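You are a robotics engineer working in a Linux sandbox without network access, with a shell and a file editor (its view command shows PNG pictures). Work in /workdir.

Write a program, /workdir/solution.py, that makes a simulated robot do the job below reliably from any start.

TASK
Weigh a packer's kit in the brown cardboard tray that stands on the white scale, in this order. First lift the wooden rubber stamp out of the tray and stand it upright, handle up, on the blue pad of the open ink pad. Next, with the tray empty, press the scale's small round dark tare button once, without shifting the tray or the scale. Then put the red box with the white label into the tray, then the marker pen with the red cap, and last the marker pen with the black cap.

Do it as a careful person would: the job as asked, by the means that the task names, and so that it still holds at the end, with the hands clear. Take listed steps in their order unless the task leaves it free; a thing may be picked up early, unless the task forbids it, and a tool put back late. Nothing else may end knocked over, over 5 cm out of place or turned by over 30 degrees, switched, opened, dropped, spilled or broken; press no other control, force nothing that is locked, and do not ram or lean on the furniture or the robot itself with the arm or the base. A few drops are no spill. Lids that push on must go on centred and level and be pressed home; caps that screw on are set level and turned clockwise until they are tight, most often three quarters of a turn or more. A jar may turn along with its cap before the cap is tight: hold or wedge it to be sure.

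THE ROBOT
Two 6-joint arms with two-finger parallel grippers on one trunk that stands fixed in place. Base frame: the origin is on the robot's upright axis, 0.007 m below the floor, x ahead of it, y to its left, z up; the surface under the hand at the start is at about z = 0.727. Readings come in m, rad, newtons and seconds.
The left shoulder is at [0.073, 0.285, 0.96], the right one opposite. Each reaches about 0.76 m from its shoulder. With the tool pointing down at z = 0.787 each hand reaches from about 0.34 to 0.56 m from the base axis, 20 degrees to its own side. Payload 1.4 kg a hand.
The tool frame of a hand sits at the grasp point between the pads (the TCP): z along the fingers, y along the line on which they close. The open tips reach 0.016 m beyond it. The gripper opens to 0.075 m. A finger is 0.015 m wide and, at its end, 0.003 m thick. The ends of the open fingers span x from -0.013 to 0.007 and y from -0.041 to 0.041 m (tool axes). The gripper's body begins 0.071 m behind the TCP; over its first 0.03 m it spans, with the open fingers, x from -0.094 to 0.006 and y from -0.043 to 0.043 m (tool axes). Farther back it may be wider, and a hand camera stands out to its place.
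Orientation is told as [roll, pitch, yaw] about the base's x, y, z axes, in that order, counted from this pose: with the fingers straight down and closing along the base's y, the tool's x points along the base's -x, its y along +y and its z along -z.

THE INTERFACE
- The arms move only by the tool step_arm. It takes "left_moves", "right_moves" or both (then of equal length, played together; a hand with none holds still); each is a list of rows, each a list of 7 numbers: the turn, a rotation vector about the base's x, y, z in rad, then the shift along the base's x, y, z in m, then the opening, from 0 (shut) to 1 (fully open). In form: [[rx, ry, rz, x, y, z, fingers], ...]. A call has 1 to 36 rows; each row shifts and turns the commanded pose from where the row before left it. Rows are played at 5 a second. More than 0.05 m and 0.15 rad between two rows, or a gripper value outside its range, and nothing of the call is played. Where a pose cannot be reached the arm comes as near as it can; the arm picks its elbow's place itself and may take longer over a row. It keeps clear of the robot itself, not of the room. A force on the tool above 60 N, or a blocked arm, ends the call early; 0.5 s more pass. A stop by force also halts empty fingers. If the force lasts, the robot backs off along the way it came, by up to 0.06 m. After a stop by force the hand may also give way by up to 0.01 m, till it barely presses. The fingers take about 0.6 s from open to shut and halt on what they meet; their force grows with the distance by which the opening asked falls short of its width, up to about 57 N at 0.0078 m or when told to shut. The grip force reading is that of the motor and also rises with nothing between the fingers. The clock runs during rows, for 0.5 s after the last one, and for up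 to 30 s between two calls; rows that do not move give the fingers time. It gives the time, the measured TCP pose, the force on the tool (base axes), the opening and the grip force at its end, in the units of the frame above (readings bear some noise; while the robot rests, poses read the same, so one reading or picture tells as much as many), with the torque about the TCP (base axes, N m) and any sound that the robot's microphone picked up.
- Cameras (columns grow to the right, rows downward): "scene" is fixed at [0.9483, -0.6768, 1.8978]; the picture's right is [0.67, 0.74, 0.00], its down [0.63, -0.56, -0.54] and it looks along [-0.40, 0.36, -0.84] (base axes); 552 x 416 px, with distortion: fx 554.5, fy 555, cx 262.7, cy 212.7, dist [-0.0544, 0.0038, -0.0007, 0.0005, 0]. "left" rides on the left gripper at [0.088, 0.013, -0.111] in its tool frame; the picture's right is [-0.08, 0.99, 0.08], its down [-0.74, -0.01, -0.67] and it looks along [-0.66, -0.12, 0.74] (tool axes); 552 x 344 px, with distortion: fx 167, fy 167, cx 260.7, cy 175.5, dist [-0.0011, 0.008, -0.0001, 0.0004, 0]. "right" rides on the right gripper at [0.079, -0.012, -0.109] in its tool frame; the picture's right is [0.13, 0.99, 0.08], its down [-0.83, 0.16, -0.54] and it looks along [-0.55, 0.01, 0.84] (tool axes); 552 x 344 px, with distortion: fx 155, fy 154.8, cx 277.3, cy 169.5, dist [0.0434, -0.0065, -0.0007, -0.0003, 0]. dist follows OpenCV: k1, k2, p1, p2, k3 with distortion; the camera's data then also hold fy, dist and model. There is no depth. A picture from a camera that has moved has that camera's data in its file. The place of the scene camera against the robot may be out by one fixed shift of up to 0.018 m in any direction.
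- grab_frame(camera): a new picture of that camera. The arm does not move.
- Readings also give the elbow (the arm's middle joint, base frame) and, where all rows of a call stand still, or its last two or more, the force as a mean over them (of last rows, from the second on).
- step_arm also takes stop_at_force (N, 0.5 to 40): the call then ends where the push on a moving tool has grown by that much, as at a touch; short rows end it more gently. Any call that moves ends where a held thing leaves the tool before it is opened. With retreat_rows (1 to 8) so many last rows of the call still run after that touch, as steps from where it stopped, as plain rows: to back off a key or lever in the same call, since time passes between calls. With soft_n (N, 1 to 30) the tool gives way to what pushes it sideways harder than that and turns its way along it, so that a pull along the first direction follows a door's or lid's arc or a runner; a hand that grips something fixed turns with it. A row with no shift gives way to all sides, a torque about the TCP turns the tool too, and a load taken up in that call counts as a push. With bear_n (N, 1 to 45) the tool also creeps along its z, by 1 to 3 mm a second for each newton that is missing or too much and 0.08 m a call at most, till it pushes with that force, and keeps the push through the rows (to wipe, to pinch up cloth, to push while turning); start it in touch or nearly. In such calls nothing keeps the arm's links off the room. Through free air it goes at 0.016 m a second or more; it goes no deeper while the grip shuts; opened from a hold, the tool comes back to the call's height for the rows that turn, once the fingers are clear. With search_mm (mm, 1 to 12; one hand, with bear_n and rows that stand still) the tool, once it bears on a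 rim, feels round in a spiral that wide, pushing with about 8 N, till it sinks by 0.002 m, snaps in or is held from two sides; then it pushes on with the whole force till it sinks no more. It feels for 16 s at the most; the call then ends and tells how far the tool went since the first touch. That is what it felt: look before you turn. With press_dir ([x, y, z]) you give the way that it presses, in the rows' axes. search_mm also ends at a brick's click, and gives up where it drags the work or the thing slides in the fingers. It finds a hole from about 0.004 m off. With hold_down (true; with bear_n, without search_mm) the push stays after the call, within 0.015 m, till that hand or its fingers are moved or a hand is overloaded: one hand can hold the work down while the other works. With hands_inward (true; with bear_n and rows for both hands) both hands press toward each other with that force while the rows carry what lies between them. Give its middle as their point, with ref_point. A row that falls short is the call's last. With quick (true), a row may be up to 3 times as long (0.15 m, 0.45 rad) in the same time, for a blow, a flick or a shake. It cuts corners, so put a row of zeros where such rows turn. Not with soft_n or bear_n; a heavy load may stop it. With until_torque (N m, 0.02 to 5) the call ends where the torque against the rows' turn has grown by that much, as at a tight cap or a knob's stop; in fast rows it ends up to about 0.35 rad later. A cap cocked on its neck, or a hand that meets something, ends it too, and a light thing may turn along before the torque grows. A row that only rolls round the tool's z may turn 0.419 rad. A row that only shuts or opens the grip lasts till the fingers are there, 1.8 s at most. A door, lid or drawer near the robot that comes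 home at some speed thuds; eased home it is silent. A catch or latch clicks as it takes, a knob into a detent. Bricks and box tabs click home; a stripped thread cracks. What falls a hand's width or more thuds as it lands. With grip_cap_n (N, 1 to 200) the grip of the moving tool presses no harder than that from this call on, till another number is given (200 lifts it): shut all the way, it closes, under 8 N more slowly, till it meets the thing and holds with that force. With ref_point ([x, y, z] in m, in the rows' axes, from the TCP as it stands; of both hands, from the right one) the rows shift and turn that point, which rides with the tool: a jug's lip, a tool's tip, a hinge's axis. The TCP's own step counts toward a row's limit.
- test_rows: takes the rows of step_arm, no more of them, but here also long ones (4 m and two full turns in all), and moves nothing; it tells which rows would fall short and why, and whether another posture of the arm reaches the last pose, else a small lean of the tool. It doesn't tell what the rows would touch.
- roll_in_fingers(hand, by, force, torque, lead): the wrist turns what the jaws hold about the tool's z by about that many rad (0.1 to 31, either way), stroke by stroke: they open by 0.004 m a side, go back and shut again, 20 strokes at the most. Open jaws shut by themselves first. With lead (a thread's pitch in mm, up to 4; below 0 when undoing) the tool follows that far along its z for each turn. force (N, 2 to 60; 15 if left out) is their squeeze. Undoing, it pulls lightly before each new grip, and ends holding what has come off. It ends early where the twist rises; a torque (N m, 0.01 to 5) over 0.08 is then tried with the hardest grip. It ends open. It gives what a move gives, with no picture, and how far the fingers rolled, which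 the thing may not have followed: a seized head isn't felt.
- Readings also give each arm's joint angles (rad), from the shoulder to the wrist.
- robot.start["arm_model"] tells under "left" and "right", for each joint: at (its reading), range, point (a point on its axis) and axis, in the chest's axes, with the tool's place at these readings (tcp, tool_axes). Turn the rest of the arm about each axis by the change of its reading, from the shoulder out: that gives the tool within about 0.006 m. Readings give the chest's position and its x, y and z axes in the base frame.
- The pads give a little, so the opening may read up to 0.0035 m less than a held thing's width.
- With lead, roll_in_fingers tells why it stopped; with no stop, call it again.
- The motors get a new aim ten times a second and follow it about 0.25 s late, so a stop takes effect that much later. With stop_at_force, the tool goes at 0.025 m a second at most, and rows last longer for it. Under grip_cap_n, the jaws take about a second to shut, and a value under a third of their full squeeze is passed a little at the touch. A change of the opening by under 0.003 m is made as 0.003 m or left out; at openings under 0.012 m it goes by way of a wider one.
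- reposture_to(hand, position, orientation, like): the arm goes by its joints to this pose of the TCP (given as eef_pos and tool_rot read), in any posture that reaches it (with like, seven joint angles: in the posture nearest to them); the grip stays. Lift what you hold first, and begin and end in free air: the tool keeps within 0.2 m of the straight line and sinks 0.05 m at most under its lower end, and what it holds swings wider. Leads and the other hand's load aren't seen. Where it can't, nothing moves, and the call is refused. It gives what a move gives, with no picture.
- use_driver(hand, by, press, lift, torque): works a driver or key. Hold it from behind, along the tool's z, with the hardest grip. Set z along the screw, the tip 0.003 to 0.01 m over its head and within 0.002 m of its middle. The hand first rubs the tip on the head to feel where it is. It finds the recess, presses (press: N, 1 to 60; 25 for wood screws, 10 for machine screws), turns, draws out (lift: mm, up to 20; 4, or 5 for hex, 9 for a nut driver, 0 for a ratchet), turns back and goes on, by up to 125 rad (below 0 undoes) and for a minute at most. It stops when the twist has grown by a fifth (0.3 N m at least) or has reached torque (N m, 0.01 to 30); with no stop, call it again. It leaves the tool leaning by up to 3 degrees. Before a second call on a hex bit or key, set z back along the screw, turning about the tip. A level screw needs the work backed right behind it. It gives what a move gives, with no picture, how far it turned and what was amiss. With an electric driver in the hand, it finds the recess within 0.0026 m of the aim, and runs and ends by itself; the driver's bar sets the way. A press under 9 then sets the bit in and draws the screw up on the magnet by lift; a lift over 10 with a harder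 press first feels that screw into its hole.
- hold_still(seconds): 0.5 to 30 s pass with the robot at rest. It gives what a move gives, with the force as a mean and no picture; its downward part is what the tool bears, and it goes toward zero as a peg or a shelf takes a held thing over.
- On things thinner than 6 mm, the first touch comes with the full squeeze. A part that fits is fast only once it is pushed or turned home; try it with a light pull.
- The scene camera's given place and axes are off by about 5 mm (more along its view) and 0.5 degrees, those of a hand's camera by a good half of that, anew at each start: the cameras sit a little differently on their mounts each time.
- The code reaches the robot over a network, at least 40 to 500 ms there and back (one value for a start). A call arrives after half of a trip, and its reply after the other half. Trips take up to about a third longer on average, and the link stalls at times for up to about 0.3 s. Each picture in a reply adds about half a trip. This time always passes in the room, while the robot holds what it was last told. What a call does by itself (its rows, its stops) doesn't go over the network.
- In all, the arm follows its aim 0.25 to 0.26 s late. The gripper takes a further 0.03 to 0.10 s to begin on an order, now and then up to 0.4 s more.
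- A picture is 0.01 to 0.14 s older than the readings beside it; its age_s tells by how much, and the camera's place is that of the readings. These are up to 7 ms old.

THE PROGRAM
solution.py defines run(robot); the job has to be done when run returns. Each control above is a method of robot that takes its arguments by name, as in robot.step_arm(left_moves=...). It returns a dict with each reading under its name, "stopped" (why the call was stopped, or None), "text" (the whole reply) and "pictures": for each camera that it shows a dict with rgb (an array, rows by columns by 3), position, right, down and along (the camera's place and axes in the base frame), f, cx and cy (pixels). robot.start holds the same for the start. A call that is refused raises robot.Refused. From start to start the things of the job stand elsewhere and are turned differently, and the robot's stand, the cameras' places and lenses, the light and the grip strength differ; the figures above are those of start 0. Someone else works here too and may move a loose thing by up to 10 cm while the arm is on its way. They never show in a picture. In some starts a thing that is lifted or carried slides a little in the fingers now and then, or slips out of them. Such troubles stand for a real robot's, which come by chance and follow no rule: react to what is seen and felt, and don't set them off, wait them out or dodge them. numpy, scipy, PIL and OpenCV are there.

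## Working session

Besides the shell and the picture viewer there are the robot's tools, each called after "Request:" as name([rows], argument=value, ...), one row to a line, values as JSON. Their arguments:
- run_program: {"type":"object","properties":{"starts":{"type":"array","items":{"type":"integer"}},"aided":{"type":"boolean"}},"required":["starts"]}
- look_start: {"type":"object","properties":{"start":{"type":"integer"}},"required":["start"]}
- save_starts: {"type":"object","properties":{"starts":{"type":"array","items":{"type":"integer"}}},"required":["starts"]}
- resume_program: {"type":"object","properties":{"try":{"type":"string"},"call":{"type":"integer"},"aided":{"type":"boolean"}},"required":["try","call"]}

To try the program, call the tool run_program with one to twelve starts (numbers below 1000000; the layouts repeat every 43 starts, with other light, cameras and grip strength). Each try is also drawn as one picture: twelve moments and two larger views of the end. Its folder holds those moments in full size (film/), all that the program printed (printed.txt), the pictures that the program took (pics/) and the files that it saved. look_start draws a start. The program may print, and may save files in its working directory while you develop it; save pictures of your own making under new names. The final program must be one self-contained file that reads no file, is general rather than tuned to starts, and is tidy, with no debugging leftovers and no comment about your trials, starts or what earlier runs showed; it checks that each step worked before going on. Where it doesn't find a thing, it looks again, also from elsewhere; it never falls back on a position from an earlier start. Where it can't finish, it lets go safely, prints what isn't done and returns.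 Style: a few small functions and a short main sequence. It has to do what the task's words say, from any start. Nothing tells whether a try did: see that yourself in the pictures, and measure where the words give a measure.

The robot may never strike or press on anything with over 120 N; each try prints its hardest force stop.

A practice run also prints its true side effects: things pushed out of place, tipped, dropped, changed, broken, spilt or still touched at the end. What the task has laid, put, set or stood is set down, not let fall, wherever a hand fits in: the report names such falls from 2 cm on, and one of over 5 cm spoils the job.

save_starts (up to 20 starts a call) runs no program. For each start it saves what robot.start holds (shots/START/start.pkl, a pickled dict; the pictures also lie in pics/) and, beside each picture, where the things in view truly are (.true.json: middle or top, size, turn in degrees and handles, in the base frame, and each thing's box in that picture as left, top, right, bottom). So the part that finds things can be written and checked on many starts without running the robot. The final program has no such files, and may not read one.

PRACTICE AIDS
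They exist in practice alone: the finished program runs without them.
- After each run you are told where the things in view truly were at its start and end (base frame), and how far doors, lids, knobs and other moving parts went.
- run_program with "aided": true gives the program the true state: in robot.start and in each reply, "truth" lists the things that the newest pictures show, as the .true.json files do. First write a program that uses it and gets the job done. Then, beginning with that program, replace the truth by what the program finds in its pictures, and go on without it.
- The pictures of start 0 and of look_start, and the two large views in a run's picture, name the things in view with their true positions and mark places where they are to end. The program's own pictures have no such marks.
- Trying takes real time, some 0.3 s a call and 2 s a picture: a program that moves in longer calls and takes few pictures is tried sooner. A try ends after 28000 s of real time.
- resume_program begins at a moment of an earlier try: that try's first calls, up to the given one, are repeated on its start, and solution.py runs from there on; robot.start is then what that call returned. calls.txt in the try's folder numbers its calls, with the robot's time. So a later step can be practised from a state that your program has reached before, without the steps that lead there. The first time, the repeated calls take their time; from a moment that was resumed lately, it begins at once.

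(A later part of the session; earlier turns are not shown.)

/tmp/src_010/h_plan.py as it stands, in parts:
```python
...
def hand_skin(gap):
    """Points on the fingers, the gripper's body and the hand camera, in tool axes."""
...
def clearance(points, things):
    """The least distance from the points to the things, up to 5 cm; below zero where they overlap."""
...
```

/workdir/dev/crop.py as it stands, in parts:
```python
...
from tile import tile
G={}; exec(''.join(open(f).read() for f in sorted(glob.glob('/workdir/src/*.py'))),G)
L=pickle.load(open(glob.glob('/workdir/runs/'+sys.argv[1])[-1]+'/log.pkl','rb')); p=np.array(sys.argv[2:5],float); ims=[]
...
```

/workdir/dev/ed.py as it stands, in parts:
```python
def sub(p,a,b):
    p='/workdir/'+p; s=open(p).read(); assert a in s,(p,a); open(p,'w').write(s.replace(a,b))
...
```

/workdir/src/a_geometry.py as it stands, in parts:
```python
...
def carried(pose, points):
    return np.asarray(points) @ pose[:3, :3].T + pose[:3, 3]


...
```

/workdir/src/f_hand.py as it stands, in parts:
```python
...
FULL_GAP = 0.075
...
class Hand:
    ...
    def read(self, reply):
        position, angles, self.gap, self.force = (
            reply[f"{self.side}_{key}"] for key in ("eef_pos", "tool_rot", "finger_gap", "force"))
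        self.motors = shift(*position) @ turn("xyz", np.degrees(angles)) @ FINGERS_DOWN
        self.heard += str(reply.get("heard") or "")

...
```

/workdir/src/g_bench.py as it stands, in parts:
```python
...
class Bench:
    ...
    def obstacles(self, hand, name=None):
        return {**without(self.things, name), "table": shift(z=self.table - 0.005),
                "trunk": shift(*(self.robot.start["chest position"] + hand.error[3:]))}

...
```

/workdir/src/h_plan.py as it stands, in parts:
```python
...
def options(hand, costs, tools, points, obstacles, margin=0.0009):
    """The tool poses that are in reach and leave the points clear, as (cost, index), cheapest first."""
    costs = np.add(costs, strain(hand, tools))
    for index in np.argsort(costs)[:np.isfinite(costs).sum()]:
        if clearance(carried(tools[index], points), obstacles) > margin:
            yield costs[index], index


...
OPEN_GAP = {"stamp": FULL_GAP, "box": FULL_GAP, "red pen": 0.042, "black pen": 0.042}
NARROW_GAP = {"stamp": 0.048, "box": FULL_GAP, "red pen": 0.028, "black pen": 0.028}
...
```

```bash
cd /workdir; cat src/h_plan.py; cat src/i_job.py
```

```text
# ---------------------------------------------------------------- choosing grips, places and ways

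HOVER = 0.06
STROKE = 0.05
DETOUR = 4  # the cost of setting a thing down on the way


def grips(name):
    """The ways to hold a thing, each as (cost, tool pose in the thing's axes)."""
    if name == "stamp":
        return [(abs(pitch) / 30 + 3 * (depth < 0),
                 shift(z=0.0235) @ turn("ZY", (yaw, pitch)) @ FINGERS_DOWN @ shift(max(depth, 0), 0, depth))
                for yaw, pitch, depth in product(range(0, 360, 15), range(-120, 121, 10), (0.004, -0.005))]
    if name == "box":
        return [(abs(pitch) / 15, turn("YZ", (face, yaw)) @ shift(z=height - 0.013) @ on_tips(pitch))
                for face, height in ((0, 0.0175), (180, 0.0175), (90, 0.03), (-90, 0.03))
                for yaw, pitch in product((90, -90), range(-25, 36, 5))]
    depths = {side: min((8 - 11 * abs(np.sin(np.radians(side)))) / np.cos(np.radians(side)), 7) / 1000
              for side in range(-36, 37, 6)}  # the table stops the lower finger
    return [(abs(pitch) / 20 + abs(side / 16) ** 3 + abs(along) / 20,
             shift(x=along / 1000) @ turn("ZX", (yaw, side)) @ shift(z=-depths[side]) @ on_tips(pitch))
            for along, yaw, side, pitch in product((0, -20, 20, -40, 40, -55, 55), (0, 180), depths,
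                                                   (-30, -20, -10, 0, 10, 20, 30, 35, 40, 44))]


def on_tips(pitch):
    """The hand pitched toward its camera side, with the lowest corner of its tips at height zero."""
    return turn("y", -pitch) @ FINGERS_DOWN @ shift(-0.007 * np.sign(pitch), 0, -0.016)


def rakes(bench, name, way):
    """The ways to set shut fingertips behind a pen, with room for a stroke one way along its y."""
    points, others, choices = hand_skin(0), without(bench.things, name), []
    for yaw, side, pitch in product(range(0, 360, 10), (40, -40, 48, -48, 54, -54, 58, -58), range(-10, 31, 10)):
        pose = shift(0, -way * 0.023, 0.002) @ turn("ZX", (yaw, side)) @ on_tips(pitch)
        if clearance(carried(pose, points), {name: np.eye(4)}) > -0.002:
            choices += [((abs(along) + abs(side)) / 20, shift(x=along / 1000) @ pose) for along in range(-54, 55, 27)]
    drawn = bench.things[name] @ shift(y=way * STROKE)
    return [(cost, pose) for cost, pose in choices if clearance(carried(drawn @ pose, points), others) > 0.005]


def viewpoints(bench, name):
    """Tool poses, as (cost, pose), from which a hand's camera looks down on a thing."""
    middle, points = bench.things[name][:3, 3], core(name, bench.things[name])
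    stances = np.array([turn("ZXY", angles) @ FINGERS_DOWN
                        for angles in product(range(-120, 121, 30), range(-45, 46, 15), range(-45, 16, 15))])
    choices = []
    for eye in level_grid(middle + 0.24 * UP, 0.16, 0.04).reshape(-1, 3):
        depth = first_hits(eye, unit(points - eye), without(bench.things, name))[0]
        hidden = np.mean(depth < np.linalg.norm(points - eye, axis=1))
        x, y, z = (unit(middle - eye) @ stances[:, :3, :3]).T
        off_centre = (np.arctan2(x, z) / 0.25 + 1) ** 2 + (np.arcsin(y) / 0.7) ** 2
        choices += [(8 * hidden + 10 * np.linalg.norm((eye - middle)[:2]) + 2 * off,
                     shift(*eye) @ stance @ shift(*-bench.active.mount[:3, 3]))
                    for off, stance in zip(off_centre, stances) if off < 1]
    return choices


def strain(hand, tools):
    """How awkward each tool pose is; infinite where it, or the way up from it, is out of reach."""
    angles, room, _ = hand.posture(np.stack([tools, shift(z=HOVER) @ tools]))
    room = room.min(0)
    return np.where(room > 0.03, 0.3 / (abs(room) + 0.05), np.inf) + angles[0] ** 2 @ (0.5, 0.5, 1, 0.1)


def options(hand, costs, tools, points, obstacles, margin=0.0009):
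    """The tool poses that are in reach and leave the points clear, as (cost, index), cheapest first."""
    costs = np.add(costs, strain(hand, tools))
    for index in np.argsort(costs)[:np.isfinite(costs).sum()]:
        if clearance(carried(tools[index], points), obstacles) > margin:
            yield costs[index], index


def best_pose(bench, name, choices, gap, margin):
    """The hand and the pose, of several (cost, pose) at a thing, that go together best."""
    costs, tools = (np.array(column) for column in zip(*choices))
    offers = [(*next(options(hand, costs, tools, hand_skin(gap), bench.obstacles(hand, name), margin), (np.inf, 0)), hand)
              for hand in bench.hands]
    cost, index, hand = min(offers, key=lambda offer: offer[0])
    if np.isinf(cost):
        raise Trouble(f"no hand reaches the {name}")
    return hand, tools[index]


OPEN_GAP = {"stamp": FULL_GAP, "box": FULL_GAP, "red pen": 0.042, "black pen": 0.042}
NARROW_GAP = {"stamp": 0.048, "box": FULL_GAP, "red pen": 0.028, "black pen": 0.028}
RELEASE_GAP = {"stamp": 0.055, "box": FULL_GAP, "red pen": 0.023, "black pen": 0.023}


def best_release(bench, hand, name, hold, places):
    """The cost and the tool pose of the best way to set a held thing on one of the places."""
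    if not places:
        return np.inf, None
    tools = np.array([pose for _, pose in places]) @ hold
    turning = np.linalg.norm(tools[:, :3, :3] - hand.pose[:3, :3], axis=(1, 2)) * bool(hand.load)
    cost, index = next(options(hand, [cost for cost, _ in places] + turning, tools, hand_skin(RELEASE_GAP[name]),
                               bench.obstacles(hand, name)), (np.inf, 0))
    return cost, tools[index]


def best_grip(bench, name, places):
    """The hand and hold that best serve to pick a thing up for one of the places, if there are any."""
    costs, holds = (np.array(column) for column in zip(*grips(name)))
    tools = bench.things[name] @ holds
    for tried in bench.tried_grasps:  # a second attempt should differ from the first
        costs = costs + np.exp(-np.sum(((tools - tried) * (2, 2, 2, 50)) ** 2, axis=(1, 2)))
    least, best = np.inf, None
    for hand in bench.hands:
        for cost, index in options(hand, costs, tools, hand_skin(NARROW_GAP[name]), bench.obstacles(hand, name)):
            if cost > least:
                break
            cost += best_release(bench, hand, name, holds[index], places)[0]
            if cost < least:
                least, best = cost, (hand, holds[index])
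    return best


def route(bench, hand, goal):
    """The lowest way up, across and down to a pose that stays in reach and clear of all things."""
    points = np.vstack([hand_skin(hand.gap), *(carried(hold, skin(name)) for name, hold in hand.load.items())])
    obstacles = bench.obstacles(hand)
    trunk = {"trunk": shift(x=-0.012) @ obstacles.pop("trunk")}
    for rise, drop in sorted(product(np.arange(0, 0.21, 0.025), repeat=2), key=sum):
        first, last = shift(z=rise) @ hand.pose, shift(z=drop) @ goal
        across = hand.path(first, last)
        if hand.posture(across[1:])[1].min() > 0 and all(
                clearance(carried(pose, points), obstacles) > 0.009 + 0.012 * (0 < index < len(across) - 1)
                and clearance(carried(pose, points), trunk) > 0 for index, pose in enumerate(across)):
            return [*hand.path(hand.pose, first), *across, *hand.path(last, goal)]
    raise Trouble(f"there is no clear way for the {hand.side} hand")


def places_on_pad(bench, name):
    """The stamp upright on the blue pad, about lengthwise."""
    return [(abs(askew) / 15, bench.things["ink pad"] @ shift(z=0.003) @ turn("z", yaw + askew) @ RESTS[name][0])
            for yaw, askew in product((0, 180), range(-20, 21, 5))]


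def places_by_wall(bench, name):
    """The box lengthwise in the tray, a finger's thickness from one wall."""
    return [(abs(tilt) / 3 + (15 - aside) / 3,
             bench.things["tray"] @ shift(0, side * aside / 1000, TRAY_FLOOR + 0.002 + abs(tilt) * 0.0006)
             @ turn("XZ", (tilt, yaw)) @ rest)
            for side, yaw, aside, tilt in product((1, -1), (90, -90), (15, 12, 9), (0, -5, 5, -10, 10))
            for rest in RESTS[name]]


def places_beside_box(bench, name):
    """A pen lengthwise in the lane between the box and the tray's wall, the lower the better."""
    floor = bench.things["tray"] @ shift(z=TRAY_FLOOR) @ RESTS[name][0]
    box = carried(inverse(floor) @ bench.things["box"], skin("box"))[:, 1]
    lane = np.clip((box.max() + 0.0615 if box.mean() < 0 else box.min() - 0.0615) / 2, -0.046, 0.046)
    places = [((height / 12) ** 2 + abs(aside) / 5 + abs(tilt) / 6,
               floor @ shift(0, lane + aside / 1000, height / 1000) @ turn("y", tilt))
              for height, aside, tilt in product(range(6, 40, 3), (0, -3, 3), (0, -8, 8, -16, 16))]
    return [(cost + abs(roll) / 10, pose @ turn("ZX", (yaw, roll))) for cost, pose in places
            if clearance(carried(pose, skin(name)), without(bench.things, name)) > 0
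            for yaw, roll in product((0, 180), (0, -12, 12, -24, 24))]


def places_on_table(bench, name):
    """Free spots among the things, from where a thing can be taken again with a better grip."""
    now, tray = {**bench.things, **bench.active.parts()}[name][:3, 3], bench.things["tray"][:3, 3]
    spots = level_grid(np.append(now[:2], bench.table + 0.003), 0.4, 0.03).reshape(-1, 3)
    spots = spots[(spots[:, :2] @ bench.known_top[:, :2].T + bench.known_top[:, 2]).max(1) < 0.01]
    spots = spots[np.linalg.norm(spots[:, :2] - bench.last_release[:2, 3], axis=1) > 0.06]
    stands = np.array([shift(*spot) @ turn("z", yaw) for spot, yaw in product(spots, range(0, 360, 30))])
    tools = stands[:, None] @ [turn("z", yaw) @ on_tips(0) for yaw in (0, 90, 180, 270)]
    costs = np.min([np.sort(strain(hand, tools))[:, 1] + 5 * np.linalg.norm(tray - hand.arm.origin)
                    for hand in bench.hands], 0) + 5 * np.linalg.norm(stands[:, :3, 3] - now, axis=1)
    places = [(DETOUR + cost + 12 * (rest is not RESTS[name][0]), stand @ rest)
              for cost, stand in zip(costs, stands) if np.isfinite(cost) for rest in RESTS[name]]
    # What has to stay on its side is best laid with its top away from the tray, where the hand has room.
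    return [(cost - 6 * pose[1, 2] * np.sign(pose[1, 3] - tray[1]), pose) for cost, pose in places
            if clearance(carried(pose, skin(name)), without(bench.things, name)) > 0.03]


# ---------------------------------------------------------------- the steps of the job

GOALS = {"stamp": (places_on_pad, "ink pad"), "box": (places_by_wall, "tray"),
         "red pen": (places_beside_box, "tray"), "black pen": (places_beside_box, "tray")}
SQUEEZE = {"stamp": 25, "box": 1.5, "red pen": 20, "black pen": 20}  # newtons; the box is a light carton
WIDTHS = {"stamp": (0.03,), "box": (0.069, 0.034), "red pen": (0.017,), "black pen": (0.017,)}
BUTTON = shift(-0.056, 0.112, 0.002)
TRIES = 7


def park(bench, *hands):
    for hand in hands:
        rest = shift(0.29, 0.46 if hand.side == "left" else -0.46, bench.table + 0.25) @ FINGERS_DOWN
        if np.linalg.norm((rest - hand.pose)[:3, 3]) > 0.05:
            hand.follow(route(bench, hand, rest))


def travel(bench, hand, goal):
    park(bench, *(other for other in bench.hands if other is not hand))
    bench.active = hand
    if not hand.load and hand.opening < 1:
        hand.set_fingers(FULL_GAP, grip_cap_n=200)
    hand.follow(route(bench, hand, goal))
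    hand.creep(goal, 0.01, 0.015)


def look_from_above(bench, name):
    hand, pose = best_pose(bench, name, viewpoints(bench, name), FULL_GAP, 0.015)
    travel(bench, hand, pose)
    return bench.look(hand, name, 0.2)


def find(bench, name):
    """Look for a thing from the working hand, from above, and with all cameras while the hands are away."""
    if bench.look(bench.active, name):
        return
    with suppress(Trouble):
        if look_from_above(bench, name):
            return
    park(bench, *bench.hands)
    if not any(bench.look(camera, name, 0.5) for camera in (None, *bench.hands)):
        if "pen" not in name or not has_arrived(bench, name):
            raise Trouble(f"the {name} is not to be seen")
        print(f"The {name} was let go inside the tray and shows nowhere else, so it lies hidden there.")


def take_stock(bench):
    if bench.survey():
        park(bench, *bench.hands)
        for name in bench.survey():
            find(bench, name)
    for hand in bench.hands:
        bench.look(hand, "tray")


def point_at(bench, name, choices, margin):
    """Bring shut fingertips to the best of several (cost, pose in a thing's axes); gives the hand."""
    hand, tool = best_pose(bench, name, [(cost, bench.things[name] @ pose) for cost, pose in choices], 0, margin)
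    pose = inverse(bench.things[name]) @ tool
    travel(bench, hand, shift(z=HOVER + 0.015) @ tool)
    bench.see(hand, name)
    if not is_near(bench.things[name] @ pose, tool, 0.03, 15):
        raise Trouble(f"the {name} has moved")
    hand.set_fingers(0, grip_cap_n=10)
    hand.creep(shift(z=0.02) @ bench.things[name] @ pose, 0.003, 0.005)
    bench.look(hand, name)
    hand.creep(bench.things[name] @ pose)
    return hand


def rake_in(bench, name):
    """Reach over a pen that lies too far off for a grip, and draw it nearer."""
    pen = bench.things[name]
    way = min((1, -1), key=lambda way: min(np.linalg.norm(carried(pen, (0, way * 0.05, 0)) - hand.arm.origin)
                                           for hand in bench.hands))
    hand = point_at(bench, name, rakes(bench, name, way), 0.008)
    hand.touch_down()
    hand.step((0, 0, 0, *(way * STROKE * pen[:3, 1])))


def hover_over(bench, name):
    """Bring the best hand over a thing, choosing again if the thing turns out to lie elsewhere."""
    for _ in range(4):
        planned = bench.things[name]
        grip = best_grip(bench, name, GOALS[name][0](bench, name) + places_on_table(bench, name))
        if not grip:
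            if "pen" in name and planned[2, 3] < bench.table + 0.015:
                rake_in(bench, name)
            raise Trouble(f"no hand could take the {name} where it lay")
        hand, hold = grip
        bench.tried_grasps.append(planned @ hold)
        travel(bench, hand, shift(z=HOVER + 0.02) @ planned @ hold)
        bench.see(hand, name)
        if is_near(bench.things[name], planned, 0.022, 12) and np.isfinite(strain(hand, bench.things[name] @ hold)):
            return hand, hold
    raise Trouble(f"the {name} does not stay in place")


def straddle(hand, grasp):
    """The box barely fits: lower one finger beside it, lean on it, then bring the other one down."""
    tips = {side: shift(0, side * FULL_GAP / 2, 0.016) for side in (1, -1)}
    tilts = {side: grasp @ tip @ turn("x", side * 11) @ inverse(tip) for side, tip in tips.items()}
    side = max(tilts, key=lambda side: min(hand.posture(tilts[side])[1], 0.3))
    tilted, outward = tilts[side], side * grasp[:3, 1]
    for aside, height, leeway in ((0.011, 0.025, 0.005), (0.011, 0.005, 0.002), (-0.006, 0.005, 0.002)):
        hand.creep(shift(*(aside * outward + height * UP)) @ tilted, 0.003, leeway)
    return shift(*(-0.009 * outward)) @ grasp


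def pick(bench, name):
    hand, hold = hover_over(bench, name)
    grasp, others = bench.things[name] @ hold, without(bench.things, name)
    hand.opening = max([gap for gap in np.linspace(NARROW_GAP[name], OPEN_GAP[name], 5)
                        if clearance(carried(grasp, hand_skin(gap)), others) > 0.003], default=NARROW_GAP[name]) / FULL_GAP
    hand.creep(shift(z=0.035) @ grasp, 0.004, 0.005)
    bench.see(hand, name)
    grasp = hand.within_reach(bench.things[name] @ hold)
    if (abs(twist_between(hand.pose, grasp)) > (0.25, 0.25, 0.25, 0.012, 0.012, 0.06)).any():
        raise Trouble(f"the {name} has moved")
    sink = max(bench.table + 0.001 - carried(grasp, hand_skin(hand.gap))[:, 2].min(), 0)
    bench.handled.add(name)
    hand.creep(straddle(hand, grasp) if name == "box" else shift(z=sink) @ grasp, 0.002)
    if (hand.pose - grasp)[2, 3] > sink + 0.007:
        raise Trouble(f"the fingers did not get down round the {name}")
    if "pen" in name or name == "stamp" and bench.things[name][2, 2] < 0.6:
        hand.touch_down()  # what is round and lies flat has to be taken below its middle
    hand.set_fingers(0, sink, grip_cap_n=SQUEEZE[name])
    if min(abs(hand.gap - width) for width in WIDTHS[name]) > 0.005:
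        raise Trouble(f"the fingers missed the {name}")
    hand.error[5] += max((grasp - hand.pose)[2, 3] - 0.002, 0)  # what was felt counts for more than what was seen
    hand.load, hand.held_gap = {name: inverse(hand.pose) @ bench.things.pop(name)}, hand.gap
    hand.load[name][1, 3] = 0
    hand.step((0, 0, 0, 0, 0, 0.035))
    return hand


def let_go(bench, hand, gap):
    for name, hold in hand.load.items():
        bench.things[name] = settled(name, hand.pose @ hold, bench.things, bench.table)
    hand.load = {}
    hand.set_fingers(gap)
    start = hand.pose
    for height in (0.012, 0.03, HOVER):
        hand.creep(shift(z=height) @ start, 0.008, 0.008)


def put(bench, hand, places, support=None):
    """Set the held thing down, looking again at it and at its place on the way down."""
    name, = hand.load

    def release_pose():
        cost, tool = best_release(bench, hand, name, inverse(hand.load[name]), places(bench, name))
        if np.isinf(cost):
            raise Trouble(f"the {name} cannot be set down as it is held")
        return tool

    goal, seen = release_pose(), not support
    for height in (HOVER + 0.01, 0.054, 0.034, 0.015):
        if height > HOVER or np.linalg.norm(twist_between(hand.pose, goal)[:5] * (0.1, 0.1, 0.1, 1, 1)) > 0.03:
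            travel(bench, hand, shift(z=HOVER + 0.01) @ goal)
        if height < HOVER:
            hand.creep(shift(z=height) @ goal, 0.002, 0.004)
        seen |= bench.look(hand, support or "tray")
        if not seen:
            raise Unseen(support)
        goal = bench.last_release = release_pose()
    hand.creep(goal, 0.002)
    if (hand.pose - goal)[2, 3] > 0.018:
        raise Trouble(f"something keeps the {name} from coming down")
    if support != "tray":  # the tray would slide under a push
        hand.touch_down()
    let_go(bench, hand, RELEASE_GAP[name])


def free_hand(bench):
    """Set down on the table whatever the working hand still holds, and lift the hand clear."""
    hand = bench.active
    for _ in range(3):
        if not hand.still_holds():
            break
        spots = places_on_table(bench, *hand.load)
        try:
            return put(bench, hand, lambda *_: spots)
        except Trouble as trouble:
            print(f"Setting down: {trouble}.")
    else:
        hand.touch_down(80)
    let_go(bench, hand, hand.gap + 0.015)


@contextmanager
def attempt(bench):
    """After a miss or a slip, get ready for another go: free the hand and find what has got lost."""
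    try:
        yield
    except Trouble as trouble:
        print(f"Another go is needed: {trouble}.")
        free_hand(bench)
        if isinstance(trouble, Unseen):
            find(bench, trouble.name)


def has_arrived(bench, name):
    local = inverse(bench.things[GOALS[name][1]]) @ bench.things[name]
    extent = abs(carried(local, skin(name))).max(0)
    if name == "stamp":
        return local[2, 2] > 0.98 and (extent < (0.05, 0.031, 0.088)).all()
    outermost = abs(local[:2, 3]) if extent[2] < 0.04 else extent[:2]  # what lies below the rim cannot stick out
    return (outermost < (0.078, 0.068)).all() and 0 < local[2, 3] < 0.052


def bring(bench, name):
    """Take a thing to its place and see that it is there, trying again after a miss or a slip."""
    for _ in range(TRIES):
        with attempt(bench):
            put(bench, pick(bench, name), *GOALS[name])
        find(bench, name)
        if has_arrived(bench, name):
            return
    raise Trouble(f"the {name} has not got to the {GOALS[name][1]}")


def press_tare(bench):
    """Press the button with shut fingers, a little deeper at each step, until it clicks."""
    choices = [(abs(pitch) / 15 + abs(side) / 8, BUTTON @ shift(z=0.005) @ turn("ZX", (yaw, side)) @ on_tips(pitch))
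               for yaw, side, pitch in product(range(0, 360, 15), (0, -10, 10, -20, 20), (0, 10, 20, 30))]
    for hand in bench.hands:
        hand.heard = ""
    for _ in range(TRIES):
        with attempt(bench):
            hand = point_at(bench, "scale", choices, 0.015)
            for _ in range(16):
                if "click" not in hand.heard and hand.force[2] < 2 * TOUCH:
                    hand.step((0, 0, 0, 0, 0, -0.002))
            hand.creep(shift(z=HOVER) @ hand.pose, 0.01, 0.01)
        if any("click" in hand.heard for hand in bench.hands):
            return
    raise Trouble("the tare button did not click")


def check_all(bench):
    """With the hands clear, see that each thing is still in its place."""
    for name in GOALS:
        park(bench, *bench.hands)
        if bench.look(None, name) and not has_arrived(bench, name):
            if look_from_above(bench, name) and not has_arrived(bench, name):
                bring(bench, name)


def run(robot):
    bench = Bench(robot)
    steps = {"find the things": lambda: take_stock(bench),
             "stand the stamp on the ink pad": lambda: bring(bench, "stamp"),
             "press the tare button": lambda: press_tare(bench),
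             "put the box into the tray": lambda: bring(bench, "box"),
             "put the red pen into the tray": lambda: bring(bench, "red pen"),
             "put the black pen into the tray": lambda: bring(bench, "black pen"),
             "check the result": lambda: check_all(bench)}
    try:
        for label in list(steps):
            steps[label]()
            del steps[label]
    except (Trouble, robot.Refused) as trouble:
        print(f"Giving up: {trouble}")
        with suppress(Trouble, robot.Refused):
            free_hand(bench)
    with suppress(Trouble, robot.Refused):
        park(bench, *bench.hands)
    print("Not done: " + "; ".join(steps) if steps else "Done.")
```

```bash
cd /workdir; cat dev/tail.py; cat dev/ed.py; cat dev/st.sh; cat dev/tr.sh; awk 'length>120{print FILENAME": "FNR": "length}' src/*.py
```

```text
# ======== development only
import copy, pickle, time, traceback, warnings; warnings.simplefilter("ignore", UserWarning)
np.set_printoptions(suppress=True, precision=3, linewidth=200)
def _tw(t): return '['+' '.join('%.1f'%v for v in np.multiply(t,[57.3]*3+[1000]*3))+']'
def _ps(p): return '(%.0f %.0f %.0f|%.0f %.0f %.0f)'%(*(p[:3,3]*1000),*Rotation.from_matrix(p[:3,:3]).as_euler('ZYX',degrees=True))
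class _Rec:
    def __init__(s,robot): s.robot=robot; s.start=robot.start; s.log=[('start',None,robot.start)]; s.Refused=robot.Refused; s.n=0; s.t=0
    def __getattr__(s,k):
        def f(**a):
            r=getattr(s.robot,k)(**a); s.log.append((k,a,r)); s.n+=1; s.t=r.get('time_s',s.t)
            odd={k:v for k,v in r.items() if k=='heard' or 'reach' in k or (k=='stopped' and v)}
            if odd: print('   !',s.n,str(odd)[:260])
            return r
        return f
def _spy():
    g=globals()
    def wrap(owner,name,after):
        f=getattr(owner,name) if owner else g[name]
        def w(*a,**k):
            r=f(*a,**k); after(r,*a,**k); return r
        setattr(owner,name,w) if owner else g.update({name:w})
    M=[]; B=[]
    wrap(Bench,'match',lambda r,b,view,hand,name,*a:M.append((r,copy.copy(view))))
    def ab(r,*a):
        best=max(M,key=lambda m:m[0][0]); B.append((*best,'%d/%d'%([m is best for m in M].index(True),len(M)))); M.clear()
    wrap(Bench,'adopt_best',ab)
    def lk(r,b,hand,name,*a,**k):
        best,view,_=B[-1]
        print(b.robot.n,'look',hand and hand.side,name,r,*[x[2] for x in B],' '.join('%s%.2f'%(k[:3],v) for k,v in best[1].items() if v>0.1 and k[:3]!='fin'),_ps(b.things[name]),hand and 'err'+_tw(hand.error),*[_ps(p) for p in (hand.load.values() if hand else ())])
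        if '_SHOW' in g: g['_SHOW'](b.robot.n,view,best[2])
        B.clear()
    wrap(Bench,'look',lk)
    wrap(Hand,'creep',lambda r,h,goal,tol=.0015,lee=.0015:(lee<.0016 or np.linalg.norm(twist_between(h.pose,goal)[3:])>tol+lee) and print(h.robot.n,'  crept',_tw(twist_between(h.pose,goal)),'F',h.force))
    wrap(Hand,'set_fingers',lambda r,h,*a,**k:print(h.robot.n,'  fingers',h.gap,h.robot.log[-1][2][h.side+'_grip_force'],'F',h.force,'t',h.robot.t))
    wrap(None,'best_grip',lambda r,b,n,p:print(b.robot.n,'PLAN',n,r and (r[0].side,_ps(r[1]),np.degrees(r[0].posture(b.things[n]@r[1])[0]).round())))
    wrap(Bench,'survey',lambda r,b,*a:print('survey',r,b.table,{n:_ps(p) for n,p in b.things.items()}))
_spy(); _run=run
def run(robot):
    rec=_Rec(robot); t0=time.process_time()
    if '_SHOW' not in globals():
        import builtins; F=open('trace.txt','w',buffering=1)
        def pr(*a):
            builtins.print(*a,file=F)
            if isinstance(a[0],str) and not a[0].startswith(('survey','   !')): builtins.print(' '.join(map(str,a))[-300:])
        globals()['print']=pr
    try: _run(rec)
    except Exception: print(traceback.format_exc())
    finally:
        print('calls',rec.n,'robot time',rec.t,'cpu %.0f'%(time.process_time()-t0))
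        if '_SHOW' not in globals(): pickle.dump(rec.log,open('log.pkl','wb'))
def sub(p,a,b):
    p='/workdir/'+p; s=open(p).read(); assert a in s,(p,a); open(p,'w').write(s.replace(a,b))
def between(p,a,b,new):
    p='/workdir/'+p; s=open(p).read(); i=s.index(a); j=s.index(b,i) if b else len(s); open(p,'w').write(s[:i]+new+s[j:])
#!/bin/bash
# st.sh run key: short trace after staging
sed -n '/STAGED/,$p' /workdir/runs/$1/trace.txt | sed -E 's/ (tra|ink|box|red|bla|sca)[0-9]\.[0-9]+//g; s/err\[[^]]*\]//; s/ [0-9]+\/[0-9]+//g; s/ t [0-9.]+//' | cut -c1-130
#!/bin/bash
# tr.sh run from to : trace lines by call number
awk -v a=$2 -v b=$3 '{ if ($1+0>0) n=$1+0; if (n>=a && n<=b) print }' /workdir/runs/$1/trace.txt | cut -c1-${4:-170}
src/h_plan.py: 79: 122
src/i_job.py: 116: 123
```

```bash
cd /workdir; ls runs | tail -30; python -c "import pycodestyle" ; python --version
```

```text
030_start24
030_start25
030_start26
030_start27
030_start29
030_start31
030_start32
030_start37
030_start38
030_start39
030_start40
030_start41
031_start0
031_start2
031_start3
031_start5
031_start6
031_start8
032_start0
032_start2
032_start3
032_start5
032_start6
032_start8
033_start10
033_start12
033_start13
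033_start2
033_start30
033_start8
Python 3.13.15Traceback (most recent call last):
  File "<string>", line 1, in <module>
    import pycodestyle
ModuleNotFoundError: No module named 'pycodestyle'
```

```bash
cd /workdir/dev; cat > /tmp/e.py <<'E'
from ed import *
import glob
sub('src/h_plan.py','''    offers = [(*next(options(hand, costs, tools, hand_skin(gap), bench.obstacles(hand, name), margin), (np.inf, 0)), hand)
              for hand in bench.hands]''','''    points = hand_skin(gap)
    offers = [(*next(options(hand, costs, tools, points, bench.obstacles(hand, name), margin), (np.inf, 0)), hand)
              for hand in bench.hands]''')
sub('src/i_job.py','''    hand.opening = max([gap for gap in np.linspace(NARROW_GAP[name], OPEN_GAP[name], 5)
                        if clearance(carried(grasp, hand_skin(gap)), others) > 0.003], default=NARROW_GAP[name]) / FULL_GAP
''','''    gaps = [gap for gap in np.linspace(NARROW_GAP[name], OPEN_GAP[name], 5)
            if clearance(carried(grasp, hand_skin(gap)), others) > 0.003]
    hand.opening = max(gaps, default=NARROW_GAP[name]) / FULL_GAP
''')
fs=sorted(glob.glob('/workdir/src/*.py'))
for i,f in enumerate(fs):
    s=open(f).read().strip('\n')+'\n'
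    open(f,'w').write(('\n\n' if i else '')+s)
E
PYTHONPATH=. python /tmp/e.py; cd ..; dev/build.sh; awk 'length>120{print FILENAME": "FNR": "length}' src/*.py; diff -r /tmp/src_030 src | head -300
```

```text
diff -r /tmp/src_030/a_geometry.py src/a_geometry.py
2c2
< from contextlib import suppress
---
> from contextlib import contextmanager, suppress
diff -r /tmp/src_030/b_shapes.py src/b_shapes.py
1a2
> 
7c8
<            "wood": (0.9, 0.7, 0.42), "shaded wood": (0.45, 0.32, 0.19)}
---
>            "wood": (0.9, 0.7, 0.42), "shaded wood": (0.45, 0.32, 0.19), "inky": (0.26, 0.28, 0.36)}
47a49,52
> RUBBER = block((-29, 29), (-13, 13), (-39, -36))
> MOUNT = block((-30.5, 30.5), (-14.5, 14.5), (-36, -23.1))
> NECK = lathe([(-23, 7.5), (10, 9)])
> KNOB = [(23 + 16.3 * np.sin(angle), 16.3 * np.cos(angle)) for angle in np.linspace(-1.1, 1.4, 7)]
56,63c61,68
<     "stamp": [Part("shaded wood", block((-29, 29), (-13, 13), (-39, -36)), 0),
<               Part("shaded wood", block((-30.5, 30.5), (-14.5, 14.5), (-36, -23.1)), 0.15),
<               Part("wood", block((-30.5, 30.5), (-14.5, 14.5), (-23.2, -23)), 0.5),
<               Part("shaded wood", lathe([(-23, 7.5), (10, 9)]), 0.1),
<               Part("wood", lathe([(23 + 16.3 * np.sin(a), 16.3 * np.cos(a)) for a in np.linspace(-1.1, 1.4, 7)]), 0.3)],
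<     "ink pad": [Part("dark", block((-55, 55), (-36, 36), (-14, -0.2)), 0.3),
<                 Part("dark", block((-55, 55), (36, 108.5), (-14, -7)), 0.3),
<                 Part("blue", block((-50.3, 50.3), (-31.4, 31.4), (-1, 0)))],
---
>     "stamp": [Part("shaded wood", RUBBER, 0), Part("shaded wood", MOUNT, 0.15), Part("shaded wood", NECK, 0.1),
>               Part("wood", block((-30.5, 30.5), (-14.5, 14.5), (-23.2, -23)), 0.5), Part("wood", lathe(KNOB), 0.3)],
>     "lying stamp": [Part("dark", RUBBER, 0.1), Part("shaded wood", MOUNT, 0.1), Part("wood", NECK, 0.2),
>                     Part("wood", block((-30.5, 30.5), (14.4, 14.6), (-36, -23)), 0.5),
>                     Part("wood", lathe([(-4, 7.5), *KNOB]), 0.4)],
>     "ink pad": [Part("inky", block((-55, 55), (-36, 36), (-14, -0.2)), 0.3),
>                 Part("inky", block((-55, 55), (36, 108.5), (-14, -7)), 0.3),
>                 Part("blue", block((-50.3, 50.3), (-31.4, 31.4), (-0.2, 0)))],
75a81,85
> 
> 
> def looks(name, pose):
>     """A thing's parts as they show: the light falls on other faces of the stamp once it has toppled."""
>     return SHAPES["lying stamp" if name == "stamp" and pose[2, 2] < 0.6 else name]
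diff -r /tmp/src_030/c_view.py src/c_view.py
1a2
> 
10c11
<         for part in SHAPES[name]:
---
>         for part in looks(name, pose):
88c89,90
<     outlines = [part_outline(view, carried(things[name], part.points)) for part in SHAPES[name]]
---
>     parts = looks(name, things[name])
>     outlines = [part_outline(view, carried(things[name], part.points)) for part in parts]
90c92
<     trust = np.repeat([part.trust for part in SHAPES[name]], [len(p) for p, _ in outlines])
---
>     trust = np.repeat([part.trust for part in parts], [len(p) for p, _ in outlines])
diff -r /tmp/src_030/d_find.py src/d_find.py
1a2
> 
74,75c75,76
<     return {"white": neutral * bright,
<             "dark": neutral * (1 - bright) * ramp(light, -0.25, -0.65),
---
>     dark = neutral * (1 - bright) * ramp(light, -0.25, -0.65)
>     return {"white": neutral * bright, "dark": dark, "inky": dark,
111d111
< 
diff -r /tmp/src_030/e_kin.py src/e_kin.py
1a2
> 
45d45
< 
diff -r /tmp/src_030/f_hand.py src/f_hand.py
14a15,22
> class Unseen(Trouble):
>     """A thing does not show where it was expected."""
> 
>     def __init__(self, name):
>         super().__init__(f"the hand's camera does not show the {name}")
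>         self.name = name
> 
> 
101c109
<     def touch_down(self):
---
>     def touch_down(self, steps=7):
104,107c112,116
<         for _ in range(7):
<             if self.motors[2, 3] < aim + 0.0035 and self.force[2] < TOUCH:
<                 self.step((0, 0, 0, 0, 0, -0.0025))
<                 aim -= 0.0025
---
>         for _ in range(steps):
>             if self.motors[2, 3] > aim + 0.0035 or self.force[2] > TOUCH:
>                 break
>             self.step((0, 0, 0, 0, 0, -0.0025))
>             aim -= 0.0025
119a129,133
> 
>     def still_holds(self):
>         self.wait_for_fingers()
>         self.held_gap = self.gap
>         return bool(self.load) and self.gap > 0.008
diff -r /tmp/src_030/g_bench.py src/g_bench.py
95c95,97
<         self.things, self.handled, self.tried_grasps = {}, set(), []
---
>         self.known_top = None  # the borders of that part of the table which is known to be there
>         self.things, self.handled = {}, set()
>         self.tried_grasps, self.last_release = [], np.eye(4)
191c193
<             raise Trouble(f"the {hand.side} hand's camera does not show the {name}")
---
>             raise Unseen(name)
diff -r /tmp/src_030/h_plan.py src/h_plan.py
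15c15
<                 for yaw, pitch, depth in product(range(0, 360, 15), range(-70, 71, 10), (0.004, -0.005))]
---
>                 for yaw, pitch, depth in product(range(0, 360, 15), range(-120, 121, 10), (0.004, -0.005))]
79c79,80
<     offers = [(*next(options(hand, costs, tools, hand_skin(gap), bench.obstacles(hand, name), margin), (np.inf, 0)), hand)
---
>     points = hand_skin(gap)
>     offers = [(*next(options(hand, costs, tools, points, bench.obstacles(hand, name), margin), (np.inf, 0)), hand)
165c166
<     now = {**bench.things, **bench.active.parts()}[name][:3, 3]
---
>     now, tray = {**bench.things, **bench.active.parts()}[name][:3, 3], bench.things["tray"][:3, 3]
167a169
>     spots = spots[np.linalg.norm(spots[:, :2] - bench.last_release[:2, 3], axis=1) > 0.06]
170c172
<     costs = np.min([np.sort(strain(hand, tools))[:, 1] + 5 * np.linalg.norm(bench.things["tray"][:3, 3] - hand.arm.origin)
---
>     costs = np.min([np.sort(strain(hand, tools))[:, 1] + 5 * np.linalg.norm(tray - hand.arm.origin)
172,174c174,178
<     return [(DETOUR + cost + 8 * (rest is not RESTS[name][0]), stand @ rest)
<             for cost, stand in zip(costs, stands) if np.isfinite(cost) for rest in RESTS[name]
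<             if clearance(carried(stand @ rest, skin(name)), without(bench.things, name)) > 0.03]
---
>     places = [(DETOUR + cost + 12 * (rest is not RESTS[name][0]), stand @ rest)
>               for cost, stand in zip(costs, stands) if np.isfinite(cost) for rest in RESTS[name]]
>     # What has to stay on its side is best laid with its top away from the tray, where the hand has room.
>     return [(cost - 6 * pose[1, 2] * np.sign(pose[1, 3] - tray[1]), pose) for cost, pose in places
>             if clearance(carried(pose, skin(name)), without(bench.things, name)) > 0.03]
diff -r /tmp/src_030/i_job.py src/i_job.py
67d66
<     hand.heard = ""
108,111c107,109
<     hand.creep(shift(*(0.006 * outward + 0.025 * UP)) @ tilted, 0.003, 0.005)
<     hand.creep(shift(*(0.006 * outward + 0.005 * UP)) @ tilted, 0.003, 0.002)
<     hand.creep(shift(*(-0.005 * outward + 0.005 * UP)) @ tilted, 0.002, 0.002)
<     return shift(*(-0.007 * outward)) @ grasp
---
>     for aside, height, leeway in ((0.011, 0.025, 0.005), (0.011, 0.005, 0.002), (-0.006, 0.005, 0.002)):
>         hand.creep(shift(*(aside * outward + height * UP)) @ tilted, 0.003, leeway)
>     return shift(*(-0.009 * outward)) @ grasp
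117,118c115,117
<     hand.opening = max([gap for gap in np.linspace(NARROW_GAP[name], OPEN_GAP[name], 5)
<                         if clearance(carried(grasp, hand_skin(gap)), others) > 0.003], default=NARROW_GAP[name]) / FULL_GAP
---
>     gaps = [gap for gap in np.linspace(NARROW_GAP[name], OPEN_GAP[name], 5)
>             if clearance(carried(grasp, hand_skin(gap)), others) > 0.003]
>     hand.opening = max(gaps, default=NARROW_GAP[name]) / FULL_GAP
129,130c128,129
<     if "pen" in name:
<         hand.touch_down()
---
>     if "pen" in name or name == "stamp" and bench.things[name][2, 2] < 0.6:
>         hand.touch_down()  # what is round and lies flat has to be taken below its middle
169,170c168,169
<             raise Trouble(f"the {hand.side} hand's camera does not show the {support}")
<         goal = release_pose()
---
>             raise Unseen(support)
>         goal = bench.last_release = release_pose()
171a171,172
>     if (hand.pose - goal)[2, 3] > 0.018:
>         raise Trouble(f"something keeps the {name} from coming down")
180,182c181,183
<     hand.wait_for_fingers()
<     hand.held_gap = hand.gap
<     if hand.load and hand.gap > 0.008:
---
>     for _ in range(3):
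>         if not hand.still_holds():
>             break
187,192c188,190
<             print(f"Lowering the load where it is: {trouble}")
<             hand.held_gap = 0
<             hand.wait_for_fingers()
<         for _ in range(30):
<             if hand.load and hand.gap > 0.008 and hand.force[2] < TOUCH:
<                 hand.step((0, 0, 0, 0, 0, -0.006))
---
>             print(f"Setting down: {trouble}.")
>     else:
>         hand.touch_down(80)
195a194,205
> @contextmanager
> def attempt(bench):
>     """After a miss or a slip, get ready for another go: free the hand and find what has got lost."""
>     try:
>         yield
>     except Trouble as trouble:
>         print(f"Another go is needed: {trouble}.")
>         free_hand(bench)
>         if isinstance(trouble, Unseen):
>             find(bench, trouble.name)
> 
> 
208c218
<         try:
---
>         with attempt(bench):
210,212d219
<         except Trouble as trouble:
<             print(f"While bringing the {name}: {trouble}")
<             free_hand(bench)
223,229c230,239
<     for _ in range(3):
<         hand = point_at(bench, "scale", choices, 0.015)
<         for _ in range(16):
<             if "click" not in hand.heard and hand.force[2] < 2 * TOUCH:
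<                 hand.step((0, 0, 0, 0, 0, -0.002))
<         hand.creep(shift(z=HOVER) @ hand.pose, 0.01, 0.01)
<         if "click" in hand.heard:
---
>     for hand in bench.hands:
>         hand.heard = ""
>     for _ in range(TRIES):
>         with attempt(bench):
>             hand = point_at(bench, "scale", choices, 0.015)
>             for _ in range(16):
>                 if "click" not in hand.heard and hand.force[2] < 2 * TOUCH:
>                     hand.step((0, 0, 0, 0, 0, -0.002))
>             hand.creep(shift(z=HOVER) @ hand.pose, 0.01, 0.01)
>         if any("click" in hand.heard for hand in bench.hands):
```

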